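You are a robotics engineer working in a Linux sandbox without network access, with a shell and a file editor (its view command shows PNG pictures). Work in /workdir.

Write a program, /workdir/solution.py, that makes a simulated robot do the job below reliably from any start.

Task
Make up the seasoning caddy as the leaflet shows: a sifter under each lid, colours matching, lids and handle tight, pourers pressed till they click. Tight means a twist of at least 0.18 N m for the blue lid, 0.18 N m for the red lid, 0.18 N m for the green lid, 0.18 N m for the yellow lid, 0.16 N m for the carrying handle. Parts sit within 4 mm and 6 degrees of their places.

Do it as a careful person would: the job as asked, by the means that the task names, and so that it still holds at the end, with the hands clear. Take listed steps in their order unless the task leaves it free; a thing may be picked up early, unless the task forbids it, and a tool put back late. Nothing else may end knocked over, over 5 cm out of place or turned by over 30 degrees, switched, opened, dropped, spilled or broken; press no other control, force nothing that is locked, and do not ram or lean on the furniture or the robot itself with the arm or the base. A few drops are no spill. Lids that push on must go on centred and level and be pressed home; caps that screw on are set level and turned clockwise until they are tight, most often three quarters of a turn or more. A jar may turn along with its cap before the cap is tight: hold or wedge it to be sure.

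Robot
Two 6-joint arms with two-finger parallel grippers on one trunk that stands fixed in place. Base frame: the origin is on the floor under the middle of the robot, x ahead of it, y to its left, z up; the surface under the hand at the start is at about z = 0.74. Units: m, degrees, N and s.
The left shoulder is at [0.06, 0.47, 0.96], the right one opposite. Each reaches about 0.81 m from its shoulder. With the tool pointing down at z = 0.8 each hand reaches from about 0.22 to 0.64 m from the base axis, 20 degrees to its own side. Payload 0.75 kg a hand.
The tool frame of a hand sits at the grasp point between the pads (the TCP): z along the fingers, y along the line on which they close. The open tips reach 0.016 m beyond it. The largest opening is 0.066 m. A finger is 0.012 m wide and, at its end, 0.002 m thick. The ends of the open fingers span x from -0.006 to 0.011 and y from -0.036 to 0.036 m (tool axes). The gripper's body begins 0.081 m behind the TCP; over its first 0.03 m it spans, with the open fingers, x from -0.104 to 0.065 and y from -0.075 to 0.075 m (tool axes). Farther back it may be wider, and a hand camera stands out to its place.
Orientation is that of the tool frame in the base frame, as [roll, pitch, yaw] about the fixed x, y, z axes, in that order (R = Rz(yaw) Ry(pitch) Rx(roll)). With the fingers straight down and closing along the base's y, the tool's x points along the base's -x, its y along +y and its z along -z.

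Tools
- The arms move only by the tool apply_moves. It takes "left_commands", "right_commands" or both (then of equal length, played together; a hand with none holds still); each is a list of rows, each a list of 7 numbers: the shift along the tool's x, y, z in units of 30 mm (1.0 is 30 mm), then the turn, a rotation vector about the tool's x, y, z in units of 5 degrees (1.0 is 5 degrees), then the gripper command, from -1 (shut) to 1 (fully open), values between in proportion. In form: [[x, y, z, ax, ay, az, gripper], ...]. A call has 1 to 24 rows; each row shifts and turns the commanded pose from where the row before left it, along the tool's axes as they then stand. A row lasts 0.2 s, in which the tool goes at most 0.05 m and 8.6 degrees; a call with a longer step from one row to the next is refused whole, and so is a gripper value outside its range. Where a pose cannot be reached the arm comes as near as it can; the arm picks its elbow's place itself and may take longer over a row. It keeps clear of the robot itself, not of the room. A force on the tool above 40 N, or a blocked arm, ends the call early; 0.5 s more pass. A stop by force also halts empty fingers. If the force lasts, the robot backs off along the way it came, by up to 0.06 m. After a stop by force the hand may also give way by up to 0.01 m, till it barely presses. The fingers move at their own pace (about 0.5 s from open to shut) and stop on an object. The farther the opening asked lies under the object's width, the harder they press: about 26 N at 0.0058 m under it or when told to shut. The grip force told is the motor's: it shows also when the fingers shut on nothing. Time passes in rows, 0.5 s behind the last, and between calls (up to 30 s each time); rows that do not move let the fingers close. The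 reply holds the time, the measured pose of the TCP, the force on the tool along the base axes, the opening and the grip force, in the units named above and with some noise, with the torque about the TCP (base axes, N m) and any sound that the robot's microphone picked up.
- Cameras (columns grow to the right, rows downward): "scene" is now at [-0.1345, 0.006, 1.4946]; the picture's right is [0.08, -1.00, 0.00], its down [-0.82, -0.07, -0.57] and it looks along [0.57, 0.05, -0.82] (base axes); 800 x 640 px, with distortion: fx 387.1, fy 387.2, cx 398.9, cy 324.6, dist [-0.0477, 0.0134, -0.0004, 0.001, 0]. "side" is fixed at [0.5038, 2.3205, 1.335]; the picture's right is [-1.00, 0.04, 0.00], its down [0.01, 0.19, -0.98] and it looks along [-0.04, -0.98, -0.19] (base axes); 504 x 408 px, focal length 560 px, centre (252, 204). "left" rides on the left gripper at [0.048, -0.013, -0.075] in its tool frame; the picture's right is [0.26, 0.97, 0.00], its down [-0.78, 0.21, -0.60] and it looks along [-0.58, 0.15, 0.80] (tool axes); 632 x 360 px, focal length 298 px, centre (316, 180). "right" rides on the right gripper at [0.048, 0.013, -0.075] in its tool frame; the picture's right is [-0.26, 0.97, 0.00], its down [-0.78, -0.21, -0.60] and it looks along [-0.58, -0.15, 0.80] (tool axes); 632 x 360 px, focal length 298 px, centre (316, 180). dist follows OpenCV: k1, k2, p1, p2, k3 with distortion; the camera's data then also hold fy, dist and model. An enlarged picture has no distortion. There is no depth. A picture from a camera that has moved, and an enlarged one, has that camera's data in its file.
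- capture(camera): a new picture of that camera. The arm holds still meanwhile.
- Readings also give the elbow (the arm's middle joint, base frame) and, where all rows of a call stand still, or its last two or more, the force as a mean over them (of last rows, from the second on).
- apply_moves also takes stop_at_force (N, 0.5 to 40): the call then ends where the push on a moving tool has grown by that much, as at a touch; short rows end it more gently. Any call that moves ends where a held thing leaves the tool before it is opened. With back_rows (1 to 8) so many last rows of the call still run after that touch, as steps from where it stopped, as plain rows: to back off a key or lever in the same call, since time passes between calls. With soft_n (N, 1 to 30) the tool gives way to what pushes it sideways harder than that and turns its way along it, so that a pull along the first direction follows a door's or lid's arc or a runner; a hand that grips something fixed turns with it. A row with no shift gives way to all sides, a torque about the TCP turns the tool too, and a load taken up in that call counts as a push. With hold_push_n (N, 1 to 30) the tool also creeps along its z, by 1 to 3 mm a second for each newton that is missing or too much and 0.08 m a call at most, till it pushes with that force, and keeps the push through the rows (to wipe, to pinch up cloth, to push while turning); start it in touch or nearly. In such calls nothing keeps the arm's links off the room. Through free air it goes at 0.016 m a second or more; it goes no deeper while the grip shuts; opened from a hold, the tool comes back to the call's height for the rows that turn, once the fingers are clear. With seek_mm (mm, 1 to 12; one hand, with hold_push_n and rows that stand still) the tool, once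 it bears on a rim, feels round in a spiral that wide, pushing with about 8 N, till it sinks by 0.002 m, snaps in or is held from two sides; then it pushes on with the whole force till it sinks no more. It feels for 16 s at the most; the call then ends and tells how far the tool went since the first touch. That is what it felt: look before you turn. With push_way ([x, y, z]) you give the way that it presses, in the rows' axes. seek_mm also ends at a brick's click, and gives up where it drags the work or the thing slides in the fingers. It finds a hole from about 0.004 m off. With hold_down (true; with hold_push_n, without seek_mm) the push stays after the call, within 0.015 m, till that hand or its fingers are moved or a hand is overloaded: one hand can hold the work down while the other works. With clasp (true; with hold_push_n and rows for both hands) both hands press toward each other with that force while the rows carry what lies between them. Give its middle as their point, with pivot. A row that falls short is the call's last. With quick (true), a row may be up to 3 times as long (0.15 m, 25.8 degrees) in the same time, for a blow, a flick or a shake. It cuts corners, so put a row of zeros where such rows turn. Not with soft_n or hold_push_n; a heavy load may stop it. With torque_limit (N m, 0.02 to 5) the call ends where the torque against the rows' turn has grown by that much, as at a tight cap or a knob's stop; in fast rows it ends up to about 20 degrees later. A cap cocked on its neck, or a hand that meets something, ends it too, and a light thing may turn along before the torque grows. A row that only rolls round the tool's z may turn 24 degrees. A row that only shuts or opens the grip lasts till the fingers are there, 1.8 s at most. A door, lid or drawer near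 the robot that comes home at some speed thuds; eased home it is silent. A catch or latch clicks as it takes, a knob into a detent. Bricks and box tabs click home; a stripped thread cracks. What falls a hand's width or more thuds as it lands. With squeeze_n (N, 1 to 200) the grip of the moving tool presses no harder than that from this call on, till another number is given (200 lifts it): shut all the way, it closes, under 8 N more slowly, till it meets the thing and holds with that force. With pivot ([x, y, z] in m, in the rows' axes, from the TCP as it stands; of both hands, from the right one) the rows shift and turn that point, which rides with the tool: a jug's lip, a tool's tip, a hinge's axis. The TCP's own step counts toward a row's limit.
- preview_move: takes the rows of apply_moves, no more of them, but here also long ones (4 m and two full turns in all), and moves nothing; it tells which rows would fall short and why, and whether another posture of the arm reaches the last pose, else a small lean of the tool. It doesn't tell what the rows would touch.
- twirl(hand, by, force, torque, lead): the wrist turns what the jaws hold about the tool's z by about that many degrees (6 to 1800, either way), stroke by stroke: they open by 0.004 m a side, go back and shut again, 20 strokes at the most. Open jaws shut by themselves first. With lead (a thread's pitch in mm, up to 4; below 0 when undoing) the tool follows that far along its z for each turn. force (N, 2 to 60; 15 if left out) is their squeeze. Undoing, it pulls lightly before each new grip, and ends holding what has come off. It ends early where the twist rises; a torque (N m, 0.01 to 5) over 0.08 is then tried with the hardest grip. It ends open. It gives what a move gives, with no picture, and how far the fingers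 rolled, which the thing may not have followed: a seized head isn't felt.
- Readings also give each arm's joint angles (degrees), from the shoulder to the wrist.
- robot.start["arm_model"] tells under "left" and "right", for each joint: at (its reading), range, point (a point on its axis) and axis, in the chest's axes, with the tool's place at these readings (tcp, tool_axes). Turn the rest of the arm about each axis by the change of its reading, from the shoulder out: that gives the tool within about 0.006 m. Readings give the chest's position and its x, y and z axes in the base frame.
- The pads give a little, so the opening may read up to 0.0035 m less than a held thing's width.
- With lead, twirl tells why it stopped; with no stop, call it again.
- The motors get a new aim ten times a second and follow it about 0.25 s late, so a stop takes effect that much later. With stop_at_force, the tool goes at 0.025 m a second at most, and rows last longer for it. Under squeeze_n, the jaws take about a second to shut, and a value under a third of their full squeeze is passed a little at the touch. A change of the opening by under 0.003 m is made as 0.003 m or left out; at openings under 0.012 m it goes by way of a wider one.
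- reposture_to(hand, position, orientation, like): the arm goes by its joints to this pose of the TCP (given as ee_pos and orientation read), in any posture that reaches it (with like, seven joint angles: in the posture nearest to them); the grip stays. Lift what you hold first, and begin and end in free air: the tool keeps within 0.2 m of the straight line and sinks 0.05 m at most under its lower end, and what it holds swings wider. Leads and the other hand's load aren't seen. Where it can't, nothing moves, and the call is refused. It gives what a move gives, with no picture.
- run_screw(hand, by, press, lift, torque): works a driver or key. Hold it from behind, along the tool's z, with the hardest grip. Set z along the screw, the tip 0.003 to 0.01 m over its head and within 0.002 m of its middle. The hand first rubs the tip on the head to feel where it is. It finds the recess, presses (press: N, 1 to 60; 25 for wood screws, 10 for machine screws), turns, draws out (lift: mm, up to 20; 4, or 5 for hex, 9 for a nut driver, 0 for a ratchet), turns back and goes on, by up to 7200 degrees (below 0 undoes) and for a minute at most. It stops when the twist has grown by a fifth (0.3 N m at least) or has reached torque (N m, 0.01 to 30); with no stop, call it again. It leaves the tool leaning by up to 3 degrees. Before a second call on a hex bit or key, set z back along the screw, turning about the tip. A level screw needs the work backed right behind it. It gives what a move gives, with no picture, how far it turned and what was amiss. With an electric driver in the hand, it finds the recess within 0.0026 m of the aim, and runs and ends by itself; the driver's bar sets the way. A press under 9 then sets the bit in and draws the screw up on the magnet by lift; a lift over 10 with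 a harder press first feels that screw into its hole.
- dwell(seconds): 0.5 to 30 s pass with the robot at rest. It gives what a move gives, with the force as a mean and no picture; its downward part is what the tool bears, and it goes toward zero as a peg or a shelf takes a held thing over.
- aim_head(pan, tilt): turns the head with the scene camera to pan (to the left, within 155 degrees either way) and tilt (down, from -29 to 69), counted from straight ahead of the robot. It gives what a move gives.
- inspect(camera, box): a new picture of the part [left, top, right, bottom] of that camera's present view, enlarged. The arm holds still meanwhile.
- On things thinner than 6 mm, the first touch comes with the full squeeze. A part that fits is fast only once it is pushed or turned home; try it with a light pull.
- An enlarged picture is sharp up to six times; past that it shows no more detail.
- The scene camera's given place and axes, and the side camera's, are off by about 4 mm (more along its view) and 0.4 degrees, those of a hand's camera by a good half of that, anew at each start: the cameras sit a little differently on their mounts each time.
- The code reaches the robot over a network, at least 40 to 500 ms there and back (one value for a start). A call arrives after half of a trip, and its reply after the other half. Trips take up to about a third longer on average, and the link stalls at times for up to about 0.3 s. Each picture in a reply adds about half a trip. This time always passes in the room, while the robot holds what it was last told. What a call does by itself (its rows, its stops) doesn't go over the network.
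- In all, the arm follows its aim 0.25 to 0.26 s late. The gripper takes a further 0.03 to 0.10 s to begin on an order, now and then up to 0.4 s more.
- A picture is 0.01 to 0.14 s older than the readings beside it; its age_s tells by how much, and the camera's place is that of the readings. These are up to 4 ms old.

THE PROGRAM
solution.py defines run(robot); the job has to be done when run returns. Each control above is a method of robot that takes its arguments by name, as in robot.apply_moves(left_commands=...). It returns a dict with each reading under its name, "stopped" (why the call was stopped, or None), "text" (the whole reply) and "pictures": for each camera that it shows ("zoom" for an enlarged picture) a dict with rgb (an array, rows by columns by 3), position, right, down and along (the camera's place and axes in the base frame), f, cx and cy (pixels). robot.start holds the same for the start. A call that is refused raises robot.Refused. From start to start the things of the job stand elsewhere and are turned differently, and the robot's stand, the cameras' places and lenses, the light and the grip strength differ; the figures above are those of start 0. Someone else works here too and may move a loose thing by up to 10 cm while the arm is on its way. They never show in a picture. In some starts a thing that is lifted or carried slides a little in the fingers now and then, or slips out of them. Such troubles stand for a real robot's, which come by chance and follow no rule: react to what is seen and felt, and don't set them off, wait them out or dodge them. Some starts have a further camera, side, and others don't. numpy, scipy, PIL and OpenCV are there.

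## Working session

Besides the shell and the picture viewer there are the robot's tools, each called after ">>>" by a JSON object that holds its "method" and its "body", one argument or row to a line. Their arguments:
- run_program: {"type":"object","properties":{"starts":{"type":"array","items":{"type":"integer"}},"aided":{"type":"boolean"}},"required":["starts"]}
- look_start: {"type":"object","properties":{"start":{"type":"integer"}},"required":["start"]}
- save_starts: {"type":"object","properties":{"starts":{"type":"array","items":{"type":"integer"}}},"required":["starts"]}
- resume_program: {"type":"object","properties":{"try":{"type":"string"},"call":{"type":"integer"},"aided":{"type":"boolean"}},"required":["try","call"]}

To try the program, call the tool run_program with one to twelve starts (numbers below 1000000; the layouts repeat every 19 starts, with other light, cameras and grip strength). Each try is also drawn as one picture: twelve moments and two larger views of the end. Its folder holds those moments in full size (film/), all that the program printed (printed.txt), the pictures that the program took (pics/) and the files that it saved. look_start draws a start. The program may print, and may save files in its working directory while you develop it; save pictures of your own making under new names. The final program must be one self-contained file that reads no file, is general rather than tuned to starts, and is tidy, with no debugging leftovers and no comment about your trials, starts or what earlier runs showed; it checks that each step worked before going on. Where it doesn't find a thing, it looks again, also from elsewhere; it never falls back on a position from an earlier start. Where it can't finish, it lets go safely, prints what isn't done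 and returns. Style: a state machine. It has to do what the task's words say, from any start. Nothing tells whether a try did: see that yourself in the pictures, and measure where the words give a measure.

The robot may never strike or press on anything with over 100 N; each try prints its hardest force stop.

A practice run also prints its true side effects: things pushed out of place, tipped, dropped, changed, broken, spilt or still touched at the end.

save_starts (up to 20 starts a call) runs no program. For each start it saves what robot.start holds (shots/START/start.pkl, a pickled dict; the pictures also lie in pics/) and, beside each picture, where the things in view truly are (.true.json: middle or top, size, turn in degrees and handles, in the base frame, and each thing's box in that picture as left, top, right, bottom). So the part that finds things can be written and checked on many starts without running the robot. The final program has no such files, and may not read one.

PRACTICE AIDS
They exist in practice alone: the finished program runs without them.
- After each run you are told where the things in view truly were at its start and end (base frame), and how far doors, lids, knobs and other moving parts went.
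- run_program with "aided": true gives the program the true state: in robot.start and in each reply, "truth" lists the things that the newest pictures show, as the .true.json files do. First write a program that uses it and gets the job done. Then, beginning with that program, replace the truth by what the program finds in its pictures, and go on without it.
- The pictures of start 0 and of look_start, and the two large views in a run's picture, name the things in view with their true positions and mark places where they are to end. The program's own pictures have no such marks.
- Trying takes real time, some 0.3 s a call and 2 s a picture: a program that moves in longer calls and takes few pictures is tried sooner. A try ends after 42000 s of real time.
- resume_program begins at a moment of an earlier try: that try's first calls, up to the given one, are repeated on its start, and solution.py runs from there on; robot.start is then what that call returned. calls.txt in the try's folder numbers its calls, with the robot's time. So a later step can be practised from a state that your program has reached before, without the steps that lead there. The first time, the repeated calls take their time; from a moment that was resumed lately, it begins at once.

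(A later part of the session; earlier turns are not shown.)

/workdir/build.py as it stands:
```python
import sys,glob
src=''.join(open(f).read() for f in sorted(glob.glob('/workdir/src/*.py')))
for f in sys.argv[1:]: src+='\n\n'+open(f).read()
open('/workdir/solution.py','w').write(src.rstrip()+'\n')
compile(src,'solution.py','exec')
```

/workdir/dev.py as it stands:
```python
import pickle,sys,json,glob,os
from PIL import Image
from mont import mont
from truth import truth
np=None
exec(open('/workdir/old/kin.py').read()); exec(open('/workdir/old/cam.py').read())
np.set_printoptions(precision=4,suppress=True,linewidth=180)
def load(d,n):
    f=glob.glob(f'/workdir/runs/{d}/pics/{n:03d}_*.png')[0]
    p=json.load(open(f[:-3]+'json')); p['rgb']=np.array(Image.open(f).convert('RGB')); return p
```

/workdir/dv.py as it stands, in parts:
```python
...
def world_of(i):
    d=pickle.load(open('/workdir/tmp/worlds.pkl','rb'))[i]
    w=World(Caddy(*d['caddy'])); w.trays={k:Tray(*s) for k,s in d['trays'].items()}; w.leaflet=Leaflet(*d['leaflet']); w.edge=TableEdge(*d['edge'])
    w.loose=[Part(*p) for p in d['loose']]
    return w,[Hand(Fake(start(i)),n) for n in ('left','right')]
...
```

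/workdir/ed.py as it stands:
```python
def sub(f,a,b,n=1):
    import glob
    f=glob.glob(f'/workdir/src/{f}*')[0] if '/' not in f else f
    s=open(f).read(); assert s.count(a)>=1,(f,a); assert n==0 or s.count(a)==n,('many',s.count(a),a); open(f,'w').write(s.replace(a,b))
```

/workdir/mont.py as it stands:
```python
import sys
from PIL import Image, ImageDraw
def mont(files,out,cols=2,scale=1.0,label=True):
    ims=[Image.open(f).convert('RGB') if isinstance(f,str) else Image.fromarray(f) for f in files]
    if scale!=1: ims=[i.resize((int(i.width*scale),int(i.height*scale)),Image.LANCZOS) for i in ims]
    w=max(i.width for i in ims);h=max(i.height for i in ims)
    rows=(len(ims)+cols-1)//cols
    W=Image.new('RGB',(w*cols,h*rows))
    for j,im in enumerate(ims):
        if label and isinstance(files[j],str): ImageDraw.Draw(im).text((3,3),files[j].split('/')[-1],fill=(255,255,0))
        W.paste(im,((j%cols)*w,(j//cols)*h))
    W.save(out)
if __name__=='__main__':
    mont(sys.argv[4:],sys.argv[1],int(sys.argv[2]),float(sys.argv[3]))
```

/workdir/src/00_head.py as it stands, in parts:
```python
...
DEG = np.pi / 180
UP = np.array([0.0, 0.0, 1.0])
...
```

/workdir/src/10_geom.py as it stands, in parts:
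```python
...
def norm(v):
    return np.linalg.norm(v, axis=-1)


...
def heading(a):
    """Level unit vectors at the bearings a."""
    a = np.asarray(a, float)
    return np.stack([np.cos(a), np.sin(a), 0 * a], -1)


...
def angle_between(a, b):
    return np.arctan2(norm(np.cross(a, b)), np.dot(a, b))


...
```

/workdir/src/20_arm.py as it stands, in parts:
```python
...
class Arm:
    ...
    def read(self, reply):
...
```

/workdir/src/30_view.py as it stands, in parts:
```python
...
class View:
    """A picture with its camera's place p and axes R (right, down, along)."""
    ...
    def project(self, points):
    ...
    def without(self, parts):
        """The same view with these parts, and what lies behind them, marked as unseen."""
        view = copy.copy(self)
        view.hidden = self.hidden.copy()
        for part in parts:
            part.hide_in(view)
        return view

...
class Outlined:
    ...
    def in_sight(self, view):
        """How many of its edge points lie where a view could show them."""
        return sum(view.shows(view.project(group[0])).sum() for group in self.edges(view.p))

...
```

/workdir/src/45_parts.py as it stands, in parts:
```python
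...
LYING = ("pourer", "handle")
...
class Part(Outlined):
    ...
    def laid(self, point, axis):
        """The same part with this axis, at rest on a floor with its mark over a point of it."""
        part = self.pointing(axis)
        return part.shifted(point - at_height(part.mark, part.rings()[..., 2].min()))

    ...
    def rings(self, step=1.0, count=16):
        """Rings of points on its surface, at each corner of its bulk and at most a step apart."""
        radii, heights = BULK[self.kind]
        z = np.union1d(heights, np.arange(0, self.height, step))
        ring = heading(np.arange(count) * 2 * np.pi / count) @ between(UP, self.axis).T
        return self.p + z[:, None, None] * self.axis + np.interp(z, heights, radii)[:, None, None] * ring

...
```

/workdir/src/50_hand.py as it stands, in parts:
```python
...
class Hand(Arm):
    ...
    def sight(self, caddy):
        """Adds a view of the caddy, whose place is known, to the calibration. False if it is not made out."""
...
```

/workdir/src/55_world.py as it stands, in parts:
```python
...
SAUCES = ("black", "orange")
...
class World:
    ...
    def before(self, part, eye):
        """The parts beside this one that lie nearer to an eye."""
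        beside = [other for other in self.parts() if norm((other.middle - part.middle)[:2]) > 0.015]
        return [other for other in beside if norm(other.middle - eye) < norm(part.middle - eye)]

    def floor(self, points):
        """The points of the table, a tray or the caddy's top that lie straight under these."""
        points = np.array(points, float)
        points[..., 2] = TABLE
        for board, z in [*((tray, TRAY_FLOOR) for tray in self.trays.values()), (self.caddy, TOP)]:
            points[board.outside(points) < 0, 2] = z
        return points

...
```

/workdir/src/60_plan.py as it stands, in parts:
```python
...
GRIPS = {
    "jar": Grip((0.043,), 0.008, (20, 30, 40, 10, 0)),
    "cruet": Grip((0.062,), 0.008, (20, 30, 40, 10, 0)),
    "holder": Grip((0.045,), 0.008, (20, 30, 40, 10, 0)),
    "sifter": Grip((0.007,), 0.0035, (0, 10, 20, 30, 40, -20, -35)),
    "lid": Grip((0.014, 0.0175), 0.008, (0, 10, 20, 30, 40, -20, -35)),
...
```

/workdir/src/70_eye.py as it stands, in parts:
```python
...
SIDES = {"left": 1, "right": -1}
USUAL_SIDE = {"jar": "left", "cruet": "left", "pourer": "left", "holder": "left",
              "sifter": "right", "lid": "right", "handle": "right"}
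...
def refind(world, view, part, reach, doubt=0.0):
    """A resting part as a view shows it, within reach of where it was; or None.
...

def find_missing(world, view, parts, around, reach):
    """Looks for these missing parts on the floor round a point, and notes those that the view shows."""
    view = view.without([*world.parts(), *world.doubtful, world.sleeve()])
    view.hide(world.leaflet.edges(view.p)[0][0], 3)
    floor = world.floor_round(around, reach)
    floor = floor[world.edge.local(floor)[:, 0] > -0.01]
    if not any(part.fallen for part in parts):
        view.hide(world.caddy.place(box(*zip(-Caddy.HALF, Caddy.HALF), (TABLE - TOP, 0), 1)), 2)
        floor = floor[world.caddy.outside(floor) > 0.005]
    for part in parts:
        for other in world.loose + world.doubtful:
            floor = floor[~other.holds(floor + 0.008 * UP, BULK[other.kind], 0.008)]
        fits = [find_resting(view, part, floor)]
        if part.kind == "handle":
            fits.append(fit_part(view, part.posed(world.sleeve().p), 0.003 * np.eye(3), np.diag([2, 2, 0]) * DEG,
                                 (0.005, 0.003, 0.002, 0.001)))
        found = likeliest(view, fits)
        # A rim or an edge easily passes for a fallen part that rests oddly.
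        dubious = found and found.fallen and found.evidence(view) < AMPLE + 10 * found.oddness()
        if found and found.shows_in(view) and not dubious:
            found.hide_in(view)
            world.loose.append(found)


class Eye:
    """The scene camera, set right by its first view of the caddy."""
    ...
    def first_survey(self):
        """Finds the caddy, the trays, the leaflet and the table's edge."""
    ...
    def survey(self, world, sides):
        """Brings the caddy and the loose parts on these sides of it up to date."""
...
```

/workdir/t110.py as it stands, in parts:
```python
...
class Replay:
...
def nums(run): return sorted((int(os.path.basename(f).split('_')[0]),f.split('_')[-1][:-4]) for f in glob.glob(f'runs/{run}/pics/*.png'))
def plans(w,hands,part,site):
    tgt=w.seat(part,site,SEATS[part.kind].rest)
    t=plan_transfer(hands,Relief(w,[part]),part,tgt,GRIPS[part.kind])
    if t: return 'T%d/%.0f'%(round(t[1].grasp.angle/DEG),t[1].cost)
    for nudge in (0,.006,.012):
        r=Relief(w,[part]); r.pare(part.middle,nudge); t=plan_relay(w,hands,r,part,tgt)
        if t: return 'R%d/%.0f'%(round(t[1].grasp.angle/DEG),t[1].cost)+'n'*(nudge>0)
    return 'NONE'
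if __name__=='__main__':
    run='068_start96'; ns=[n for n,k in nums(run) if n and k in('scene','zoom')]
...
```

```bash
cd /workdir && cat > t111.py <<'E'
from t110 import *
def replay(run,verbose=False):
    N=[(n,k) for n,k in nums(run) if n]; groups=[]; last=None
    for n,k in N:
        if k=='zoom' and last=='zoom': groups[-1].append(n)
        elif k=='zoom': groups.append([n])
        last=k
    eye=Eye(Replay(run,[n for n,k in N if k in('scene','zoom')])); w=eye.first_survey(); eye.survey(w,SIDES)
    watch={id(p):p for p in w.loose}; hist={k:[p] for k,p in watch.items()}
    for g in groups[1:]:
        for n in g[:3]:
            v=View(load(run,n),eye.pose,eye.gain); c=v.project(np.array([t.p for t in w.trays.values()])); k=np.argmin(norm(c-np.array(v.size)/2)); side=list(w.trays)[k]
            if abs(c[k,0]-v.size[0]/2)>.15*v.size[0]: continue
            for key,p in list(watch.items()):
                if USUAL_SIDE[p.kind]!=side: continue
                w.loose.remove(p); hidden=p.in_sight(v.without(w.before(p,v.p)))<.5*p.in_sight(v); f=p if hidden else refind(w,v,p,.006)
                if f: w.loose.append(f); watch[key]=f; hist[key].append(f)
                else: del watch[key]
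    low=lambda p:(p.rings()[...,2].min()-w.floor(p.mark)[2])*1e3
    print(run,'others worst %.1f'%min(low(p) for h in hist.values() for p in h if p.kind not in LYING))
    for h in hist.values():
        if h[0].kind in LYING: print('   %-14s'%h[0],' '.join('%.1f'%low(p) for p in h),' xy drift %.1f'%(norm((h[-1].mark-h[0].mark)[:2])*1e3),flush=True)
    return w,hist
if __name__=='__main__':
    for run in sys.argv[1:]: replay(run)
E
(python3 t111.py 068_start96 068_start90 068_start91 068_start92 068_start94 068_start95 > tmp/o1.txt 2>&1 & python3 t111.py 067_start83 067_start85 067_start86 067_start87 067_start88 067_start89 > tmp/o2.txt 2>&1; wait); cat tmp/o1.txt tmp/o2.txt
```

```text
068_start96 others worst -0.2
   black pourer   -0.2 -0.3 -1.6 -2.7 -3.9 -5.0 -6.1 -7.1 -8.0 -9.0 -9.9 -10.8  xy drift 10.3
   orange pourer  0.0 0.1 0.1 0.2 0.1 0.0 -0.1 -0.2 0.1 -0.1 -0.2 0.1 -0.1  xy drift 13.7
   handle         -0.6 -0.6 -0.5 -0.5 -0.6 -0.6 -0.6 -0.6 -0.6 -0.6 -0.6  xy drift 0.1
068_start90 others worst -0.2
   black pourer   -0.2 -0.2 -0.3 -0.3 -0.2 -0.3 -0.2 -0.2 0.4 0.5  xy drift 3.1
   orange pourer  -0.8 -0.7 -0.6 -0.6 -0.8 -0.8 -0.7 -0.8 -0.8 -0.8 -0.8  xy drift 0.0
   handle         0.5 0.0 -0.2 -0.9 -1.7 -2.4 -3.0 -3.7 -4.2 -4.6 -4.0  xy drift 9.8
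068_start91 others worst -0.4
   black pourer   -0.2 -0.1 -0.3 -0.5 -0.6 -0.1 -0.3 -0.4 -0.6 -0.8 0.0 0.0  xy drift 20.6
   orange pourer  0.0 0.0 0.0 0.0 0.0 0.0 -0.1 -0.3 -0.5 -0.7 -0.2  xy drift 0.6
   handle         -0.6 -0.7 -0.8 -0.8 -0.9 -0.9 -0.9 -0.9 -0.9 -0.9  xy drift 6.5
068_start92 others worst -0.2
   black pourer   -0.2 -0.4 -0.4 -0.3 -0.4 -0.3 -0.4 -0.4 -0.4 -0.2 -0.4  xy drift 3.0
   orange pourer  -0.0 -0.1 -0.1 -0.2 0.1 0.0 -0.1 -0.2 0.1 -0.0 -0.1 -0.2  xy drift 14.2
   handle         -1.2 -1.2 -1.4 -1.5 -1.6 -1.7 -1.8 -1.9 -2.0 -2.2  xy drift 1.1
068_start94 others worst -0.3
   black pourer   0.0 -0.0 -0.1 -0.1 -0.1 -0.1 -0.2 -0.3 -0.3 -0.4  xy drift 0.2
   orange pourer  0.1 0.1 0.1 0.2 0.2 0.2 0.2 0.2 0.3 0.3 0.3  xy drift 0.1
   handle         0.7 0.4 0.1 -0.2 -0.3 -0.5 -0.8 -0.9 -1.1 -1.4  xy drift 2.1
068_start95 others worst -0.1
   black pourer   0.1 0.0 -0.1 -0.1 0.0 -0.1 0.1 0.0 -0.0 -0.1  xy drift 13.7
   orange pourer  -0.1 -0.4 -0.6 -0.7 -0.1 -0.2 -0.1 -0.2 -0.2 -0.4 -0.6  xy drift 0.3
   handle         -1.0 -1.5 -2.2 -2.6 -4.1 -3.2 -3.3 -4.3 -3.6 -4.4  xy drift 3.3
067_start83 others worst -0.1
   black pourer   -0.0 0.0 0.0 0.1 0.0 0.1 0.1 0.1 0.0  xy drift 0.1
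   orange pourer  -0.0 -0.0 -0.1 -0.0 -0.0 -0.0 0.0 0.0 0.0 0.0  xy drift 0.1
   handle         -0.4 -1.6 -1.9 -1.8 -2.0 -2.0 -2.4 -2.5 -2.6 -2.7  xy drift 2.9
067_start85 others worst -0.3
   black pourer   0.0 0.0 -0.2 0.1 0.0 -1.1 -0.0 -0.2 -1.6 -0.0  xy drift 2.7
   orange pourer  0.0 0.2 -0.1 0.1 0.3 0.5 0.7 0.9 1.0 1.2 1.4  xy drift 1.1
   handle         -1.7 -2.1 -2.3 -2.5 -2.4 -2.5 -2.6 -2.5 -2.5 -2.5  xy drift 5.4
067_start86 others worst -0.1
   black pourer   -1.2 -0.1 -0.1 -1.2 -1.2 -1.1 -1.2 -1.2 -1.2  xy drift 0.4
   orange pourer  -0.1 0.0 0.1 0.0 0.0 0.0 0.0 -0.0 0.1 0.0  xy drift 0.3
   handle         1.3 0.4 0.4 0.4 0.5 0.4 0.4 0.4 0.4 0.4  xy drift 1.3
067_start87 others worst -0.2
   black pourer   -0.3 -0.5 -0.2 -0.2 -0.4 -0.2 -0.2 -0.3 -0.2 3.2 -4.0  xy drift 20.8
   orange pourer  -0.0 -0.1 -0.2 -0.3 -0.3 -0.4 -0.1 -0.1 -0.2 -0.3  xy drift 2.7
   handle         -4.1 -4.0 -3.9 -3.8 -3.6 -3.6 -3.4 -3.3 -3.2 -3.1  xy drift 1.3
067_start88 others worst -0.1
   black pourer   0.1 0.0 -0.0 -0.1 0.2 0.0 0.1 -0.0 -0.0 0.1  xy drift 2.4
   orange pourer  -0.0 0.1 -0.0 -0.1 0.0 -0.0 -0.1 0.0 -0.0 0.1 0.1  xy drift 13.5
   handle         -0.4 -0.5 -0.7 -0.8 -0.9 -1.0 -1.0 -1.2 -1.0 -1.0 -1.3  xy drift 0.7
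067_start89 others worst -0.2
   black pourer   -0.1 -0.1 -0.1 -0.1 -0.1 -0.2 -0.3 -0.1 -0.2  xy drift 0.0
   orange pourer  -0.0 -0.0 -0.0 -0.0 -0.0 -0.0 -0.0 -0.1 -0.0 -0.0  xy drift 0.1
   handle         0.7 0.7 0.7 0.7 0.8 0.8 0.8 0.8 0.8 0.8  xy drift 0.2
```

```bash
cd /workdir && cat > t112.py <<'E'
from t110 import *
w=pickle.load(open('tmp/w96.pkl','rb')); hands=world_of(1)[1]; rng=np.random.default_rng(1); P=[p for p in w.loose if str(p)=='black pourer'][0]; rest=[p for p in w.loose if p.kind=='handle']
for tip in (-28,-13,0,31):
    C=Counter()
    for k in range(30):
        c=w.floor(np.array([rng.uniform(.3,.62),rng.uniform(.22,.56),0])); p=P.laid(c,heading(rng.uniform(0,6.28))+np.tan(tip*DEG)*UP); w.loose=rest+[p]
        C[plans(w,hands,p,SAUCES[k%2]).split('/')[0]]+=1
    print(tip,dict(C),flush=True)
E
python3 t112.py > tmp/o0.txt 2>&1 &
sleep 8; cat > tmp/e.py <<'E'
from ed import sub
sub('70', """                found = part if hidden else refind(world, view, part, 0.006)
                world.loose += [found] if found else []
""", """                found = part if hidden else refind(world, view, part, 0.006)
                if found:
                    # Fitted again and again from one side, a lying part would creep along the line of sight.
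                    unmoved = norm(found.mark - part.mark) < 0.003 and angle_between(found.axis, part.axis) < 4 * DEG
                    world.loose.append(part if unmoved and not part.upright else found)
""")
sub('60', """RELAY_GRIPS = GRIPS | {
""", """RELAY_GRIPS = GRIPS | {
    "pourer": GRIPS["pourer"]._replace(angles=(*GRIPS["pourer"].angles, 105, 120, -105, -120)),
""")
E
PYTHONPATH=. python3 tmp/e.py; python3 t112.py > tmp/o3.txt 2>&1; wait; cat tmp/o0.txt tmp/o3.txt
```

```text
-28 {'T75': 16, 'NONE': 5, 'T90': 9}
-13 {'T65': 11, 'NONE': 2, 'T90': 4, 'T75': 3, 'T55': 10}
0 {'T45': 15, 'T90': 6, 'T65': 2, 'T55': 4, 'NONE': 2, 'T75': 1}
31 {'T30': 18, 'T45': 7, 'T55': 5}
-28 {'T75': 16, 'R-120': 2, 'T90': 9, 'R120': 1, 'NONE': 1, 'R105': 1}
-13 {'T65': 11, 'R-105': 1, 'T90': 4, 'T75': 3, 'T55': 10, 'R105': 1}
0 {'T45': 15, 'T90': 6, 'T65': 2, 'T55': 4, 'NONE': 2, 'T75': 1}
31 {'T30': 18, 'T45': 7, 'T55': 5}
```

```bash
cd /workdir && (python3 t111.py 068_start96 068_start90 068_start91 068_start92 068_start94 068_start95 > tmp/o1.txt 2>&1 & python3 t111.py 067_start83 067_start85 067_start86 067_start87 067_start88 067_start89 > tmp/o2.txt 2>&1; wait); cat tmp/o1.txt tmp/o2.txt
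```

```text
068_start96 others worst -0.2
   black pourer   -0.2 -0.3 -1.6 -2.7 -3.9 -5.0 -6.1 -7.1 -8.0 -9.0 -9.9 -10.8  xy drift 10.3
   orange pourer  0.0 0.1 0.1 0.2 0.1 0.0 -0.1 -0.2 0.1 -0.1 -0.2 0.1 -0.1  xy drift 13.7
   handle         -0.6 -0.6 -0.5 -0.5 -0.6 -0.6 -0.6 -0.6 -0.6 -0.6 -0.6  xy drift 0.1
068_start90 others worst -0.2
   black pourer   -0.2 -0.2 -0.3 -0.3 -0.2 -0.3 -0.2 -0.2 0.4 0.5  xy drift 3.1
   orange pourer  -0.8 -0.7 -0.6 -0.6 -0.8 -0.8 -0.7 -0.8 -0.8 -0.8 -0.8  xy drift 0.0
   handle         0.5 0.0 -0.2 -0.9 -1.7 -2.4 -3.0 -3.7 -4.2 -4.6 -4.0  xy drift 9.8
068_start91 others worst -0.4
   black pourer   -0.2 -0.1 -0.3 -0.5 -0.6 -0.1 -0.3 -0.4 -0.6 -0.8 0.0 0.0  xy drift 20.6
   orange pourer  0.0 0.0 0.0 0.0 0.0 0.0 -0.1 -0.3 -0.5 -0.7 -0.2  xy drift 0.6
   handle         -0.6 -0.7 -0.8 -0.8 -0.9 -0.9 -0.9 -0.9 -0.9 -0.9  xy drift 6.5
068_start92 others worst -0.2
   black pourer   -0.2 -0.4 -0.4 -0.3 -0.4 -0.3 -0.4 -0.4 -0.4 -0.2 -0.4  xy drift 3.0
   orange pourer  -0.0 -0.1 -0.1 -0.2 0.1 0.0 -0.1 -0.2 0.1 -0.0 -0.1 -0.2  xy drift 14.2
   handle         -1.2 -1.2 -1.4 -1.5 -1.6 -1.7 -1.8 -1.9 -2.0 -2.2  xy drift 1.1
068_start94 others worst -0.3
   black pourer   0.0 -0.0 -0.1 -0.1 -0.1 -0.1 -0.2 -0.3 -0.3 -0.4  xy drift 0.2
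   orange pourer  0.1 0.1 0.1 0.2 0.2 0.2 0.2 0.2 0.3 0.3 0.3  xy drift 0.1
   handle         0.7 0.4 0.1 -0.2 -0.3 -0.5 -0.8 -0.9 -1.1 -1.4  xy drift 2.1
068_start95 others worst -0.1
   black pourer   0.1 0.0 -0.1 -0.1 0.0 -0.1 0.1 0.0 -0.0 -0.1  xy drift 13.7
   orange pourer  -0.1 -0.4 -0.6 -0.7 -0.1 -0.2 -0.1 -0.2 -0.2 -0.4 -0.6  xy drift 0.3
   handle         -1.0 -1.5 -2.2 -2.6 -4.1 -3.2 -3.3 -4.3 -3.6 -4.4  xy drift 3.3
067_start83 others worst -0.1
   black pourer   -0.0 0.0 0.0 0.1 0.0 0.1 0.1 0.1 0.0  xy drift 0.1
   orange pourer  -0.0 -0.0 -0.1 -0.0 -0.0 -0.0 0.0 0.0 0.0 0.0  xy drift 0.1
   handle         -0.4 -1.6 -1.9 -1.8 -2.0 -2.0 -2.4 -2.5 -2.6 -2.7  xy drift 2.9
067_start85 others worst -0.3
   black pourer   0.0 0.0 -0.2 0.1 0.0 -1.1 -0.0 -0.2 -1.6 -0.0  xy drift 2.7
   orange pourer  0.0 0.2 -0.1 0.1 0.3 0.5 0.7 0.9 1.0 1.2 1.4  xy drift 1.1
   handle         -1.7 -2.1 -2.3 -2.5 -2.4 -2.5 -2.6 -2.5 -2.5 -2.5  xy drift 5.4
067_start86 others worst -0.1
   black pourer   -1.2 -0.1 -0.1 -1.2 -1.2 -1.1 -1.2 -1.2 -1.2  xy drift 0.4
   orange pourer  -0.1 0.0 0.1 0.0 0.0 0.0 0.0 -0.0 0.1 0.0  xy drift 0.3
   handle         1.3 0.4 0.4 0.4 0.5 0.4 0.4 0.4 0.4 0.4  xy drift 1.3
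067_start87 others worst -0.2
   black pourer   -0.3 -0.5 -0.2 -0.2 -0.4 -0.2 -0.2 -0.3 -0.2 3.2 -4.0  xy drift 20.8
   orange pourer  -0.0 -0.1 -0.2 -0.3 -0.3 -0.4 -0.1 -0.1 -0.2 -0.3  xy drift 2.7
   handle         -4.1 -4.0 -3.9 -3.8 -3.6 -3.6 -3.4 -3.3 -3.2 -3.1  xy drift 1.3
067_start88 others worst -0.1
   black pourer   0.1 0.0 -0.0 -0.1 0.2 0.0 0.1 -0.0 -0.0 0.1  xy drift 2.4
   orange pourer  -0.0 0.1 -0.0 -0.1 0.0 -0.0 -0.1 0.0 -0.0 0.1 0.1  xy drift 13.5
   handle         -0.4 -0.5 -0.7 -0.8 -0.9 -1.0 -1.0 -1.2 -1.0 -1.0 -1.3  xy drift 0.7
067_start89 others worst -0.2
   black pourer   -0.1 -0.1 -0.1 -0.1 -0.1 -0.2 -0.3 -0.1 -0.2  xy drift 0.0
   orange pourer  -0.0 -0.0 -0.0 -0.0 -0.0 -0.0 -0.0 -0.1 -0.0 -0.0  xy drift 0.1
   handle         0.7 0.7 0.7 0.7 0.8 0.8 0.8 0.8 0.8 0.8  xy drift 0.2
```

```bash
cd /workdir && cat > t113.py <<'E'
from t110 import *
g=dict(globals()); exec(open('old/src_067/70_eye.py').read(),g); OLD=g['Eye'].survey
NAMES={'black pourer':'black pourer','orange pourer':'orange pourer','handle':'carrying handle'}
def replay(run):
    N=[(n,k) for n,k in nums(run) if n]; groups=[]; last=None
    for n,k in N:
        if k=='zoom' and last=='zoom': groups[-1].append(n)
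        elif k=='zoom': groups.append([n])
        last=k
    eye=Eye(Replay(run,[n for n,k in N if k in('scene','zoom')])); w0=eye.first_survey(); eye.survey(w0,SIDES)
    T=survey(int(run.split('start')[1])%19)['truth']; true=lambda name:next((np.array(t['centre']) for t in T if t['name']==name),None)
    out={}
    for tag,fn in (('old',OLD),('new',Eye.survey)):
        w=copy.deepcopy(w0); lastp={}; fn.__globals__['find_missing']=lambda *a:None
        for gr in groups[1:]:
            for n in gr[:3]:
                v=View(load(run,n),eye.pose,eye.gain); c=v.project(np.array([t.p for t in w.trays.values()])); k=np.argmin(norm(c-np.array(v.size)/2)); side=list(w.trays)[k]
                if abs(c[k,0]-v.size[0]/2)>.15*v.size[0]: continue
                eye.areas=lambda world,sides:{side:(v,w.trays[side].p)}; fn(eye,w,[side]); lastp|={str(p):p for p in w.loose if p.kind in LYING}
        out[tag]=lastp
    globals()['find_missing']=FM
    for name,tn in NAMES.items():
        t=true(tn)
        if t is None or name not in out['new']: continue
        ups=[p for p in w0.loose if p.kind in('jar','lid') and abs(p.p[1]-t[1])<.25]
        bias=np.median([min((np.array(x['centre'])-p.middle for x in T),key=norm) for p in ups],0)*[1,1,0]
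        print(run,'%-14s'%name,*['%s %s tip %3.0f  '%(tag,np.round((o[name].middle+bias-t)*1e3,1),np.arcsin(o[name].axis[2])/DEG) for tag,o in out.items()],flush=True)
FM=find_missing
for run in sys.argv[1:]: replay(run)
E
(python3 t113.py 068_start96 068_start90 068_start91 068_start92 068_start94 068_start95 > tmp/o1.txt 2>&1 & python3 t113.py 067_start83 067_start85 067_start86 067_start87 067_start88 067_start89 > tmp/o2.txt 2>&1; wait); cat tmp/o1.txt tmp/o2.txt
```

```text
(no output)
```

```bash
cd /workdir && python3 -c "
from dv import *
print([t['name'] for t in survey(1)['truth']])"; cat truth.py; ls shots | tr '\n' ' '; grep -l "pourer" shots/*/pics/*.true.json | wc -l;  grep -l "carrying handle" shots/*/pics/*.true.json | tr '\n' ' '
```

```text
['bamboo caddy', 'salt jar', 'sifter', 'chilli jar', 'sifter', 'pepper jar', 'sifter', 'cumin jar', 'sifter', 'soy cruet', 'vinegar cruet', 'toothpick holder', 'blue lid', 'red lid', 'green lid', 'yellow lid']
import json,glob,numpy as np
def truth(i):
    th={}
    for f in glob.glob(f'/workdir/shots/{i}/pics/*.true.json'):
        for t in json.load(open(f))['things']:
            th[(t['name'],tuple(t['centre']))]=t
    return list(th.values())
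0 1 10 11 12 13 14 15 16 17 18 2 3 4 5 55 59 6 60 62 64 67 68 69 7 70 71 72 73 74 75 8 9 0
```

```bash
cd /workdir && python3 - <<'E'
s=open('t113.py').read(); a=s.index("    for name,tn in NAMES"); b=s.index("FM=find_missing")
s=s[:a]+'''    low=lambda p:(p.rings()[...,2].min()-w.floor(p.mark)[2])*1e3
    print(run,*['| %s '%name[:6]+' > '.join('%4.1f/%3.0f'%(low(o[name]),np.arcsin(o[name].axis[2])/DEG) for o in out.values())+' d%.1f'%(norm(out['old'][name].mark-out['new'][name].mark)*1e3) for name in NAMES],flush=True)
'''+s[b:]
open('t113.py','w').write(s)
E
(python3 t113.py 068_start96 068_start90 068_start91 068_start92 068_start94 068_start95 > tmp/o1.txt 2>&1 & python3 t113.py 067_start83 067_start85 067_start86 067_start87 067_start88 067_start89 > tmp/o2.txt 2>&1; wait); cat tmp/o1.txt tmp/o2.txt
```

```text
068_start96 | black  -10.8/ -2 > -1.3/ -1 d12.5 | orange -0.1/ -0 >  0.2/ -1 d0.6 | handle -0.6/ 88 > -0.6/ 88 d0.0
Traceback (most recent call last):
  File "/workdir/t113.py", line 25, in <module>
    for run in sys.argv[1:]: replay(run)
                             ~~~~~~^^^^^
  File "/workdir/t113.py", line 23, in replay
    print(run,*['| %s '%name[:6]+' > '.join('%4.1f/%3.0f'%(low(o[name]),np.arcsin(o[name].axis[2])/DEG) for o in out.values())+' d%.1f'%(norm(out['old'][name].mark-out['new'][name].mark)*1e3) for name in NAMES],flush=True)
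                                 ~~~~~~~~~~^^^^^^^^^^^^^^^^^^^^^^^^^^^^^^^^^^^^^^^^^^^^^^^^^^^^^^^^^^^^^^^^^^^^^^^^^^^^^^^^^^^
  File "/workdir/t113.py", line 23, in <genexpr>
    print(run,*['| %s '%name[:6]+' > '.join('%4.1f/%3.0f'%(low(o[name]),np.arcsin(o[name].axis[2])/DEG) for o in out.values())+' d%.1f'%(norm(out['old'][name].mark-out['new'][name].mark)*1e3) for name in NAMES],flush=True)
                                                               ~^^^^^^
KeyError: 'black pourer'
067_start83 | black   0.0/ -0 > -0.0/ -0 d0.1 | orange  0.0/  1 > -0.0/  1 d0.1 | handle -2.7/  2 > -0.4/  3 d3.8
Traceback (most recent call last):
  File "/workdir/t113.py", line 25, in <module>
    for run in sys.argv[1:]: replay(run)
                             ~~~~~~^^^^^
  File "/workdir/t113.py", line 23, in replay
    print(run,*['| %s '%name[:6]+' > '.join('%4.1f/%3.0f'%(low(o[name]),np.arcsin(o[name].axis[2])/DEG) for o in out.values())+' d%.1f'%(norm(out['old'][name].mark-out['new'][name].mark)*1e3) for name in NAMES],flush=True)
                                 ~~~~~~~~~~^^^^^^^^^^^^^^^^^^^^^^^^^^^^^^^^^^^^^^^^^^^^^^^^^^^^^^^^^^^^^^^^^^^^^^^^^^^^^^^^^^^
  File "/workdir/t113.py", line 23, in <genexpr>
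    print(run,*['| %s '%name[:6]+' > '.join('%4.1f/%3.0f'%(low(o[name]),np.arcsin(o[name].axis[2])/DEG) for o in out.values())+' d%.1f'%(norm(out['old'][name].mark-out['new'][name].mark)*1e3) for name in NAMES],flush=True)
                                                               ~^^^^^^
KeyError: 'black pourer'
```

```bash
cd /workdir && sed -i "s/    globals()\['find_missing'\]=FM/    Eye.survey.__globals__['find_missing']=FM/" t113.py && (python3 t113.py 068_start96 068_start90 068_start91 068_start92 068_start94 068_start95 > tmp/o1.txt 2>&1 & python3 t113.py 067_start83 067_start85 067_start86 067_start87 067_start88 067_start89 > tmp/o2.txt 2>&1; wait); cat tmp/o1.txt tmp/o2.txt | cut -c1-200
```

```text
Still running in the background as job /tmp/bash_jobs.1000/72c43b9b454c (pid 6984).
```

```bash
cat /tmp/bash_jobs.1000/72c43b9b454c/stdout
```

```text
068_start96 | black  -10.8/ -2 > -1.3/ -1 d12.5 | orange -0.1/ -0 >  0.2/ -1 d0.6 | handle -0.6/ 88 > -0.6/ 88 d0.0
068_start90 | black   0.5/ -0 > -0.2/ -1 d3.1 | orange -0.8/-28 > -0.8/-28 d0.0 | handle -4.0/  5 > -0.8/  6 d7.7
068_start91 | black   0.0/ 90 > -4.0/ 90 d5.2 | orange -0.2/  0 >  0.0/  0 d0.7 | handle -0.9/  2 > -0.6/  2 d0.3
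068_start92 | black  -0.4/  1 > -0.5/  1 d0.1 | orange -0.2/ -0 >  0.0/ -0 d0.4 | handle -2.2/  1 > -1.2/  2 d1.5
068_start94 | black  -0.4/ -0 >  0.0/ -1 d0.6 | orange  0.3/ -0 >  0.1/  0 d0.2 | handle -1.4/  4 >  0.7/  4 d3.0
068_start95 | black  -0.1/ -0 >  0.0/ -0 d0.2 | orange -0.6/  3 > -0.1/  2 d0.6 | handle -4.4/ -1 > -3.4/ -1 d1.4
067_start83 | black   0.0/ -0 > -0.0/ -0 d0.1 | orange  0.0/  1 > -0.0/  1 d0.1 | handle -2.7/  2 > -0.4/  3 d3.8
067_start85 | black  -0.0/  0 >  0.0/  0 d2.7 | orange  1.4/ -4 >  0.0/ -3 d1.8 | handle -2.5/  1 > -2.0/  1 d0.7
067_start86 | black  -1.2/ -2 > -1.2/ -2 d0.4 | orange  0.0/  0 > -0.1/ -1 d0.3 | handle  0.4/  3 >  1.3/  4 d1.6
067_start87 | black  -4.0/ 90 >  4.0/ 90 d6.5 | orange -0.3/ -0 > -0.0/ -0 d2.8 | handle -3.1/ -1 > -4.1/ -1 d1.6
067_start88 | black   0.1/ -0 >  0.1/ -0 d2.4 | orange  0.1/ -0 >  0.0/ -0 d0.3 | handle -1.3/  4 > -0.4/  2 d0.9
067_start89 | black  -0.2/ -0 > -0.1/ -0 d0.1 | orange -0.0/ 90 > -0.0/ 90 d0.0 | handle  0.8/ 90 >  0.8/ 90 d0.0
```

```bash
cd /workdir && python3 build.py && python3 lint.py; cp -r src old/src_069; diff -r old/src_067 src; md5sum solution.py
```

```text
unused arg edges eye 639
default never used send openings
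diff -r old/src_067/60_plan.py src/60_plan.py
18a19
>     "pourer": GRIPS["pourer"]._replace(angles=(*GRIPS["pourer"].angles, 105, 120, -105, -120)),
diff -r old/src_067/70_eye.py src/70_eye.py
154c154,157
<                 world.loose += [found] if found else []
---
>                 if found:
>                     # Fitted again and again from one side, a lying part would creep along the line of sight.
>                     unmoved = norm(found.mark - part.mark) < 0.003 and angle_between(found.axis, part.axis) < 4 * DEG
>                     world.loose.append(part if unmoved and not part.upright else found)
d161d72ca68cbb0ff13a5d82d20c288b  solution.py
```

>>> {"method": "run_program", "body": {
  "starts": [97,98,99,100,109,115]
}}

```text
start 97: the program ran to its end; ended at 1958 s after 1227 calls; force stops 0; side effects: none; picture: runs/069_start97/film.png
truly, at the start (base frame, m): bamboo caddy middle [0.433, 0.011, 0.761], turned -126.0 degrees; salt jar middle [0.493, 0.253, 0.779], turned 91.0 degrees; sifter middle [0.399, -0.226, 0.749], turned -88.0 degrees; chilli jar middle [0.388, 0.426, 0.779], turned 3.0 degrees; sifter middle [0.423, -0.285, 0.749], turned 62.0 degrees; pepper jar middle [0.379, 0.357, 0.779], turned -59.0 degrees; sifter middle [0.416, -0.348, 0.749], turned -107.0 degrees; cumin jar middle [0.493, 0.371, 0.779], turned -79.0 degrees; sifter middle [0.405, -0.424, 0.749], turned -88.0 degrees; soy cruet middle [0.576, 0.325, 0.796], turned -91.0 degrees; vinegar cruet middle [0.577, 0.41, 0.796], turned -91.0 degrees; toothpick holder middle [0.597, 0.269, 0.774], turned 163.0 degrees; blue lid middle [0.49, -0.237, 0.755], turned -88.0 degrees; red lid middle [0.6, -0.304, 0.755], turned 50.0 degrees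; green lid middle [0.495, -0.407, 0.755], turned -88.0 degrees; yellow lid middle [0.522, -0.339, 0.755], turned 15.0 degrees
truly, at the end (base frame, m): bamboo caddy middle [0.398, 0.068, 0.761], turned -13.0 degrees; salt jar middle [0.286, 0.055, 0.787], turned 144.0 degrees; chilli jar middle [0.356, 0.04, 0.787], turned 124.0 degrees; pepper jar middle [0.422, 0.016, 0.792], turned -42.0 degrees; cumin jar middle [0.496, 0.006, 0.787], turned -57.0 degrees; soy cruet middle [0.301, 0.128, 0.804], turned -142.0 degrees; vinegar cruet middle [0.512, 0.08, 0.804], turned -121.0 degrees; toothpick holder middle [0.456, 0.095, 0.782], turned 161.0 degrees; blue lid middle [0.286, 0.055, 0.818], turned 33.0 degrees; red lid middle [0.356, 0.04, 0.818], turned 160.0 degrees; green lid middle [0.419, 0.006, 0.821], turned -5.0 degrees; yellow lid middle [0.496, 0.006, 0.818], turned 96.0 degrees; black pourer middle [0.301, 0.128, 0.867], turned -148.0 degrees; orange pourer middle [0.512, 0.08, 0.867], turned 59.0 degrees; carrying handle middle [0.393, 0.1, 0.841], turned -61.0 degrees
blue jar: done
red jar: done
green jar: done
yellow jar: done
sifter on the blue jar: done
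sifter on the red jar: done
sifter on the green jar: done
sifter on the yellow jar: done
blue lid: done
red lid: done
green lid: done
yellow lid: done
black cruet: done
orange cruet: done
black pourer: done
orange pourer: done
holder: it does not go into its seat
holder: done
handle: done
The caddy is made up.

start 98: the program ran to its end; ended at 2175 s after 1180 calls; force stops 0; side effects: none; picture: runs/069_start98/film.png
truly, at the start (base frame, m): bamboo caddy middle [0.44, 0.164, 0.761], turned 173.0 degrees; salt jar middle [0.324, 0.402, 0.775], turned 58.0 degrees; sifter middle [0.436, -0.046, 0.749], turned 28.0 degrees; chilli jar middle [0.411, 0.59, 0.779], turned 147.0 degrees; sifter middle [0.398, -0.117, 0.749], turned -90.0 degrees; pepper jar middle [0.393, 0.479, 0.779], turned -57.0 degrees; sifter middle [0.325, -0.148, 0.745], turned -94.0 degrees; cumin jar middle [0.488, 0.575, 0.779], turned -90.0 degrees; sifter middle [0.418, -0.204, 0.749], turned 171.0 degrees; soy cruet middle [0.666, 0.596, 0.792], turned 162.0 degrees; vinegar cruet middle [0.578, 0.575, 0.796], turned -90.0 degrees; toothpick holder middle [0.602, 0.38, 0.774], turned -118.0 degrees; blue lid middle [0.518, -0.069, 0.755], turned -36.0 degrees; red lid middle [0.598, -0.181, 0.755], turned -126.0 degrees; green lid middle [0.488, -0.235, 0.755], turned -90.0 degrees; yellow lid middle [0.488, -0.15, 0.755], turned -90.0 degrees
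truly, at the end (base frame, m): bamboo caddy middle [0.39, 0.101, 0.761], turned -4.0 degrees; salt jar middle [0.281, 0.072, 0.787], turned 44.0 degrees; sifter middle [0.352, 0.067, 0.821], turned 95.0 degrees; chilli jar middle [0.352, 0.067, 0.787], turned 157.0 degrees; sifter middle [0.281, 0.072, 0.821], turned 12.0 degrees; pepper jar middle [0.424, 0.061, 0.787], turned 62.0 degrees; cumin jar middle [0.496, 0.056, 0.787], turned -139.0 degrees; sifter middle [0.424, 0.061, 0.821], turned -179.0 degrees; soy cruet middle [0.286, 0.147, 0.804], turned 73.0 degrees; vinegar cruet middle [0.502, 0.13, 0.804], turned -140.0 degrees; toothpick holder middle [0.444, 0.137, 0.782], turned -148.0 degrees; blue lid middle [0.281, 0.072, 0.818], turned 91.0 degrees; red lid middle [0.352, 0.067, 0.818], turned -2.0 degrees; green lid middle [0.424, 0.061, 0.818], turned 121.0 degrees; yellow lid middle [0.496, 0.056, 0.818], turned -16.0 degrees; black pourer middle [0.286, 0.147, 0.867], turned 37.0 degrees
blue jar: done
red jar: the left camera does not see it where it was
red jar: done
green jar: done
yellow jar: done
sifter on the blue jar: done
sifter on the red jar: done
sifter on the green jar: done
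sifter on the yellow jar: done
blue lid: done
red lid: done
green lid: the caddy has moved
green lid: done
yellow lid: done
black cruet: done
orange cruet: done
black pourer: done
orange pourer: done
holder: done
handle: done
The caddy is made up.

start 99: the program ran to its end; ended at 2242 s after 1112 calls; force stops 0; side effects: none; picture: runs/069_start99/film.png
truly, at the start (base frame, m): bamboo caddy middle [0.447, 0.159, 0.761], turned -161.0 degrees; salt jar middle [0.47, 0.352, 0.779], turned -64.0 degrees; sifter middle [0.398, -0.101, 0.749], turned -90.0 degrees; chilli jar middle [0.398, 0.525, 0.779], turned -90.0 degrees; sifter middle [0.398, -0.167, 0.749], turned -90.0 degrees; pepper jar middle [0.413, 0.453, 0.779], turned -60.0 degrees; sifter middle [0.327, -0.303, 0.745], turned -53.0 degrees; cumin jar middle [0.324, 0.474, 0.775], turned -115.0 degrees; sifter middle [0.398, -0.299, 0.749], turned -90.0 degrees; soy cruet middle [0.562, 0.449, 0.796], turned 101.0 degrees; vinegar cruet middle [0.666, 0.524, 0.792], turned 48.0 degrees; toothpick holder middle [0.553, 0.372, 0.774], turned -30.0 degrees; blue lid middle [0.488, -0.115, 0.755], turned -90.0 degrees; red lid middle [0.595, -0.196, 0.755], turned 49.0 degrees; green lid middle [0.488, -0.285, 0.755], turned -90.0 degrees; yellow lid middle [0.468, -0.212, 0.755], turned 28.0 degrees
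truly, at the end (base frame, m): bamboo caddy middle [0.39, 0.093, 0.761], turned -10.0 degrees; salt jar middle [0.278, 0.076, 0.787], turned 38.0 degrees; sifter middle [0.35, 0.063, 0.821], turned 34.0 degrees; chilli jar middle [0.35, 0.063, 0.787], turned 34.0 degrees; sifter middle [0.278, 0.076, 0.821], turned 63.0 degrees; pepper jar middle [0.419, 0.05, 0.787], turned 66.0 degrees; sifter middle [0.491, 0.037, 0.821], turned -42.0 degrees; cumin jar middle [0.491, 0.037, 0.787], turned -72.0 degrees; sifter middle [0.419, 0.05, 0.821], turned 16.0 degrees; soy cruet middle [0.29, 0.149, 0.804], turned 40.0 degrees; vinegar cruet middle [0.504, 0.111, 0.804], turned 8.0 degrees; toothpick holder middle [0.447, 0.123, 0.782], turned -60.0 degrees; blue lid middle [0.278, 0.076, 0.818], turned 47.0 degrees; red lid middle [0.35, 0.063, 0.818], turned -155.0 degrees; green lid middle [0.419, 0.05, 0.818], turned 38.0 degrees; yellow lid middle [0.491, 0.037, 0.818], turned 149.0 degrees
blue jar: done
red jar: done
green jar: done
yellow jar: done
sifter on the blue jar: done
sifter on the red jar: done
sifter on the green jar: done
sifter on the yellow jar: done
blue lid: done
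red lid: done
green lid: done
yellow lid: done
black cruet: done
orange cruet: done
black pourer: done
orange pourer: done
holder: done
handle: done
The caddy is made up.

start 100: the program ran to its end; ended at 2014 s after 1142 calls; force stops 0; side effects: none; picture: runs/069_start100/film.png
truly, at the start (base frame, m): bamboo caddy middle [0.468, 0.01, 0.761], turned -83.0 degrees; salt jar middle [0.405, 0.255, 0.779], turned 111.0 degrees; sifter middle [0.335, -0.212, 0.749], turned -88.0 degrees; chilli jar middle [0.39, 0.347, 0.779], turned -64.0 degrees; sifter middle [0.5, -0.295, 0.749], turned 127.0 degrees; pepper jar middle [0.271, 0.347, 0.775], turned -176.0 degrees; sifter middle [0.314, -0.34, 0.749], turned -178.0 degrees; cumin jar middle [0.333, 0.441, 0.779], turned -159.0 degrees; sifter middle [0.356, -0.411, 0.749], turned 169.0 degrees; soy cruet middle [0.521, 0.404, 0.796], turned 108.0 degrees; vinegar cruet middle [0.616, 0.459, 0.792], turned 40.0 degrees; toothpick holder middle [0.539, 0.284, 0.774], turned -110.0 degrees; blue lid middle [0.399, -0.237, 0.755], turned -29.0 degrees; red lid middle [0.517, -0.389, 0.755], turned -88.0 degrees; green lid middle [0.423, -0.398, 0.755], turned 129.0 degrees; yellow lid middle [0.429, -0.308, 0.755], turned -88.0 degrees
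truly, at the end (base frame, m): bamboo caddy middle [0.394, 0.077, 0.761], turned -9.0 degrees; salt jar middle [0.281, 0.055, 0.787], turned -130.0 degrees; chilli jar middle [0.352, 0.046, 0.787], turned 4.0 degrees; pepper jar middle [0.424, 0.034, 0.787], turned -42.0 degrees; cumin jar middle [0.496, 0.024, 0.787], turned -115.0 degrees; soy cruet middle [0.293, 0.13, 0.804], turned 57.0 degrees; vinegar cruet middle [0.507, 0.099, 0.804], turned 1.0 degrees; toothpick holder middle [0.451, 0.109, 0.782], turned -129.0 degrees; blue lid middle [0.281, 0.055, 0.818], turned 139.0 degrees; red lid middle [0.352, 0.046, 0.818], turned 121.0 degrees; green lid middle [0.424, 0.034, 0.818], turned -136.0 degrees; yellow lid middle [0.496, 0.024, 0.818], turned 2.0 degrees; black pourer middle [0.293, 0.13, 0.867], turned 19.0 degrees; orange pourer middle [0.507, 0.099, 0.867], turned -172.0 degrees; carrying handle middle [0.387, 0.109, 0.841], turned -50.0 degrees
blue jar: done
red jar: done
green jar: done
yellow jar: done
sifter on the blue jar: done
sifter on the red jar: done
sifter on the green jar: done
sifter on the yellow jar: done
blue lid: done
red lid: done
green lid: done
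yellow lid: done
black cruet: done
orange cruet: done
black pourer: done
orange pourer: done
holder: done
handle: done
The caddy is made up.

start 109: the program ran to its end; ended at 1602 s after 704 calls; force stops 0; side effects: none; picture: runs/069_start109/film.png
truly, at the start (base frame, m): bamboo caddy middle [0.486, 0.067, 0.761], turned -90.0 degrees; salt jar middle [0.516, 0.36, 0.779], turned 77.0 degrees; sifter middle [0.578, -0.184, 0.749], turned 111.0 degrees; chilli jar middle [0.427, 0.488, 0.779], turned 31.0 degrees; sifter middle [0.448, -0.217, 0.749], turned -90.0 degrees; pepper jar middle [0.448, 0.39, 0.779], turned -90.0 degrees; sifter middle [0.442, -0.336, 0.749], turned -165.0 degrees; cumin jar middle [0.542, 0.436, 0.779], turned -2.0 degrees; sifter middle [0.378, -0.331, 0.745], turned -15.0 degrees; soy cruet middle [0.628, 0.39, 0.796], turned -90.0 degrees; vinegar cruet middle [0.613, 0.475, 0.796], turned -163.0 degrees; toothpick holder middle [0.602, 0.324, 0.774], turned 114.0 degrees; blue lid middle [0.508, -0.152, 0.755], turned 12.0 degrees; red lid middle [0.621, -0.29, 0.755], turned -176.0 degrees; green lid middle [0.538, -0.335, 0.755], turned -90.0 degrees; yellow lid middle [0.538, -0.25, 0.755], turned -90.0 degrees
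truly, at the end (base frame, m): bamboo caddy middle [0.433, 0.083, 0.761], turned -8.0 degrees; salt jar middle [0.321, 0.061, 0.787], turned 27.0 degrees; sifter middle [0.322, 0.061, 0.821], turned 141.0 degrees; chilli jar middle [0.392, 0.049, 0.787], turned -48.0 degrees; sifter middle [0.392, 0.05, 0.821], turned -51.0 degrees; pepper jar middle [0.464, 0.041, 0.787], turned -132.0 degrees; sifter middle [0.492, -0.283, 0.763], turned -148.0 degrees; cumin jar middle [0.534, 0.032, 0.787], turned -42.0 degrees; sifter middle [0.464, 0.041, 0.821], turned -144.0 degrees; soy cruet middle [0.628, 0.39, 0.796], turned -90.0 degrees; vinegar cruet middle [0.613, 0.475, 0.796], turned -163.0 degrees; toothpick holder middle [0.602, 0.324, 0.774], turned 114.0 degrees; blue lid middle [0.511, -0.15, 0.755], turned 11.0 degrees; red lid middle [0.624, -0.289, 0.755], turned -176.0 degrees; green lid middle [0.54, -0.338, 0.755], turned -88.0 degrees; yellow lid middle [0.541, -0.248, 0.755], turned -90.0 degrees
blue jar: done
red jar: done
green jar: done
yellow jar: done
sifter on the blue jar: done
sifter on the red jar: done
sifter on the green jar: it does not sit in its seat
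green jar: done
sifter on the green jar: done
sifter on the yellow jar: no free way for the right hand
yellow jar: done
sifter on the yellow jar: the right camera does not see it where it was
yellow jar: done
sifter on the yellow jar: the left camera does not see it where it was
yellow jar: done
sifter on the yellow jar: the right camera does not see it where it was
yellow jar: done
sifter on the yellow jar: the left camera does not see it where it was
yellow jar: done
sifter on the yellow jar: the left fingers stopped at 0.0 mm, not 37.4
yellow jar: done
sifter on the yellow jar: no hand can bring it
sifter on the yellow jar: the right camera does not see it where it was
sifter on the yellow jar: it is nowhere to be seen
yellow jar: done
sifter on the yellow jar: the right camera does not see it where it was
yellow jar: done
sifter on the yellow jar: the left camera does not see it where it was
Not done: sifter on the yellow jar, blue lid, red lid, green lid, yellow lid, black cruet, orange cruet, black pourer, orange pourer, holder, handle

start 115: the program ran to its end; ended at 2130 s after 1064 calls; force stops 0; side effects: none; picture: runs/069_start115/film.png
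truly, at the start (base frame, m): bamboo caddy middle [0.452, 0.16, 0.761], turned -177.0 degrees; salt jar middle [0.488, 0.305, 0.779], turned -90.0 degrees; sifter middle [0.398, -0.151, 0.749], turned -90.0 degrees; chilli jar middle [0.384, 0.466, 0.779], turned -155.0 degrees; sifter middle [0.398, -0.217, 0.749], turned -90.0 degrees; pepper jar middle [0.376, 0.38, 0.779], turned -91.0 degrees; sifter middle [0.388, -0.328, 0.749], turned 85.0 degrees; cumin jar middle [0.488, 0.475, 0.779], turned -90.0 degrees; sifter middle [0.325, -0.182, 0.745], turned -35.0 degrees; soy cruet middle [0.549, 0.37, 0.796], turned -13.0 degrees; vinegar cruet middle [0.578, 0.475, 0.796], turned -90.0 degrees; toothpick holder middle [0.561, 0.287, 0.774], turned 18.0 degrees; blue lid middle [0.488, -0.165, 0.755], turned -90.0 degrees; red lid middle [0.589, -0.337, 0.755], turned 3.0 degrees; green lid middle [0.495, -0.276, 0.755], turned 76.0 degrees; yellow lid middle [0.564, -0.25, 0.755], turned 93.0 degrees
truly, at the end (base frame, m): bamboo caddy middle [0.395, 0.087, 0.761], turned -10.0 degrees; salt jar middle [0.282, 0.07, 0.787], turned -31.0 degrees; chilli jar middle [0.355, 0.057, 0.787], turned -98.0 degrees; pepper jar middle [0.425, 0.042, 0.787], turned -75.0 degrees; cumin jar middle [0.496, 0.032, 0.787], turned 101.0 degrees; soy cruet middle [0.295, 0.143, 0.804], turned -52.0 degrees; vinegar cruet middle [0.508, 0.106, 0.804], turned -130.0 degrees; toothpick holder middle [0.451, 0.117, 0.782], turned -1.0 degrees; blue lid middle [0.282, 0.07, 0.818], turned 11.0 degrees; red lid middle [0.355, 0.057, 0.818], turned 133.0 degrees; green lid middle [0.425, 0.042, 0.818], turned 177.0 degrees; yellow lid middle [0.496, 0.032, 0.818], turned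 13.0 degrees; black pourer middle [0.295, 0.143, 0.867], turned 149.0 degrees; orange pourer middle [0.508, 0.106, 0.867], turned 100.0 degrees; carrying handle middle [0.389, 0.119, 0.841], turned -40.0 degrees
blue jar: done
red jar: done
green jar: done
yellow jar: done
sifter on the blue jar: done
sifter on the red jar: done
sifter on the green jar: done
sifter on the yellow jar: done
blue lid: done
red lid: done
green lid: done
yellow lid: done
black cruet: done
orange cruet: done
black pourer: done
orange pourer: done
holder: done
handle: done
The caddy is made up.
```

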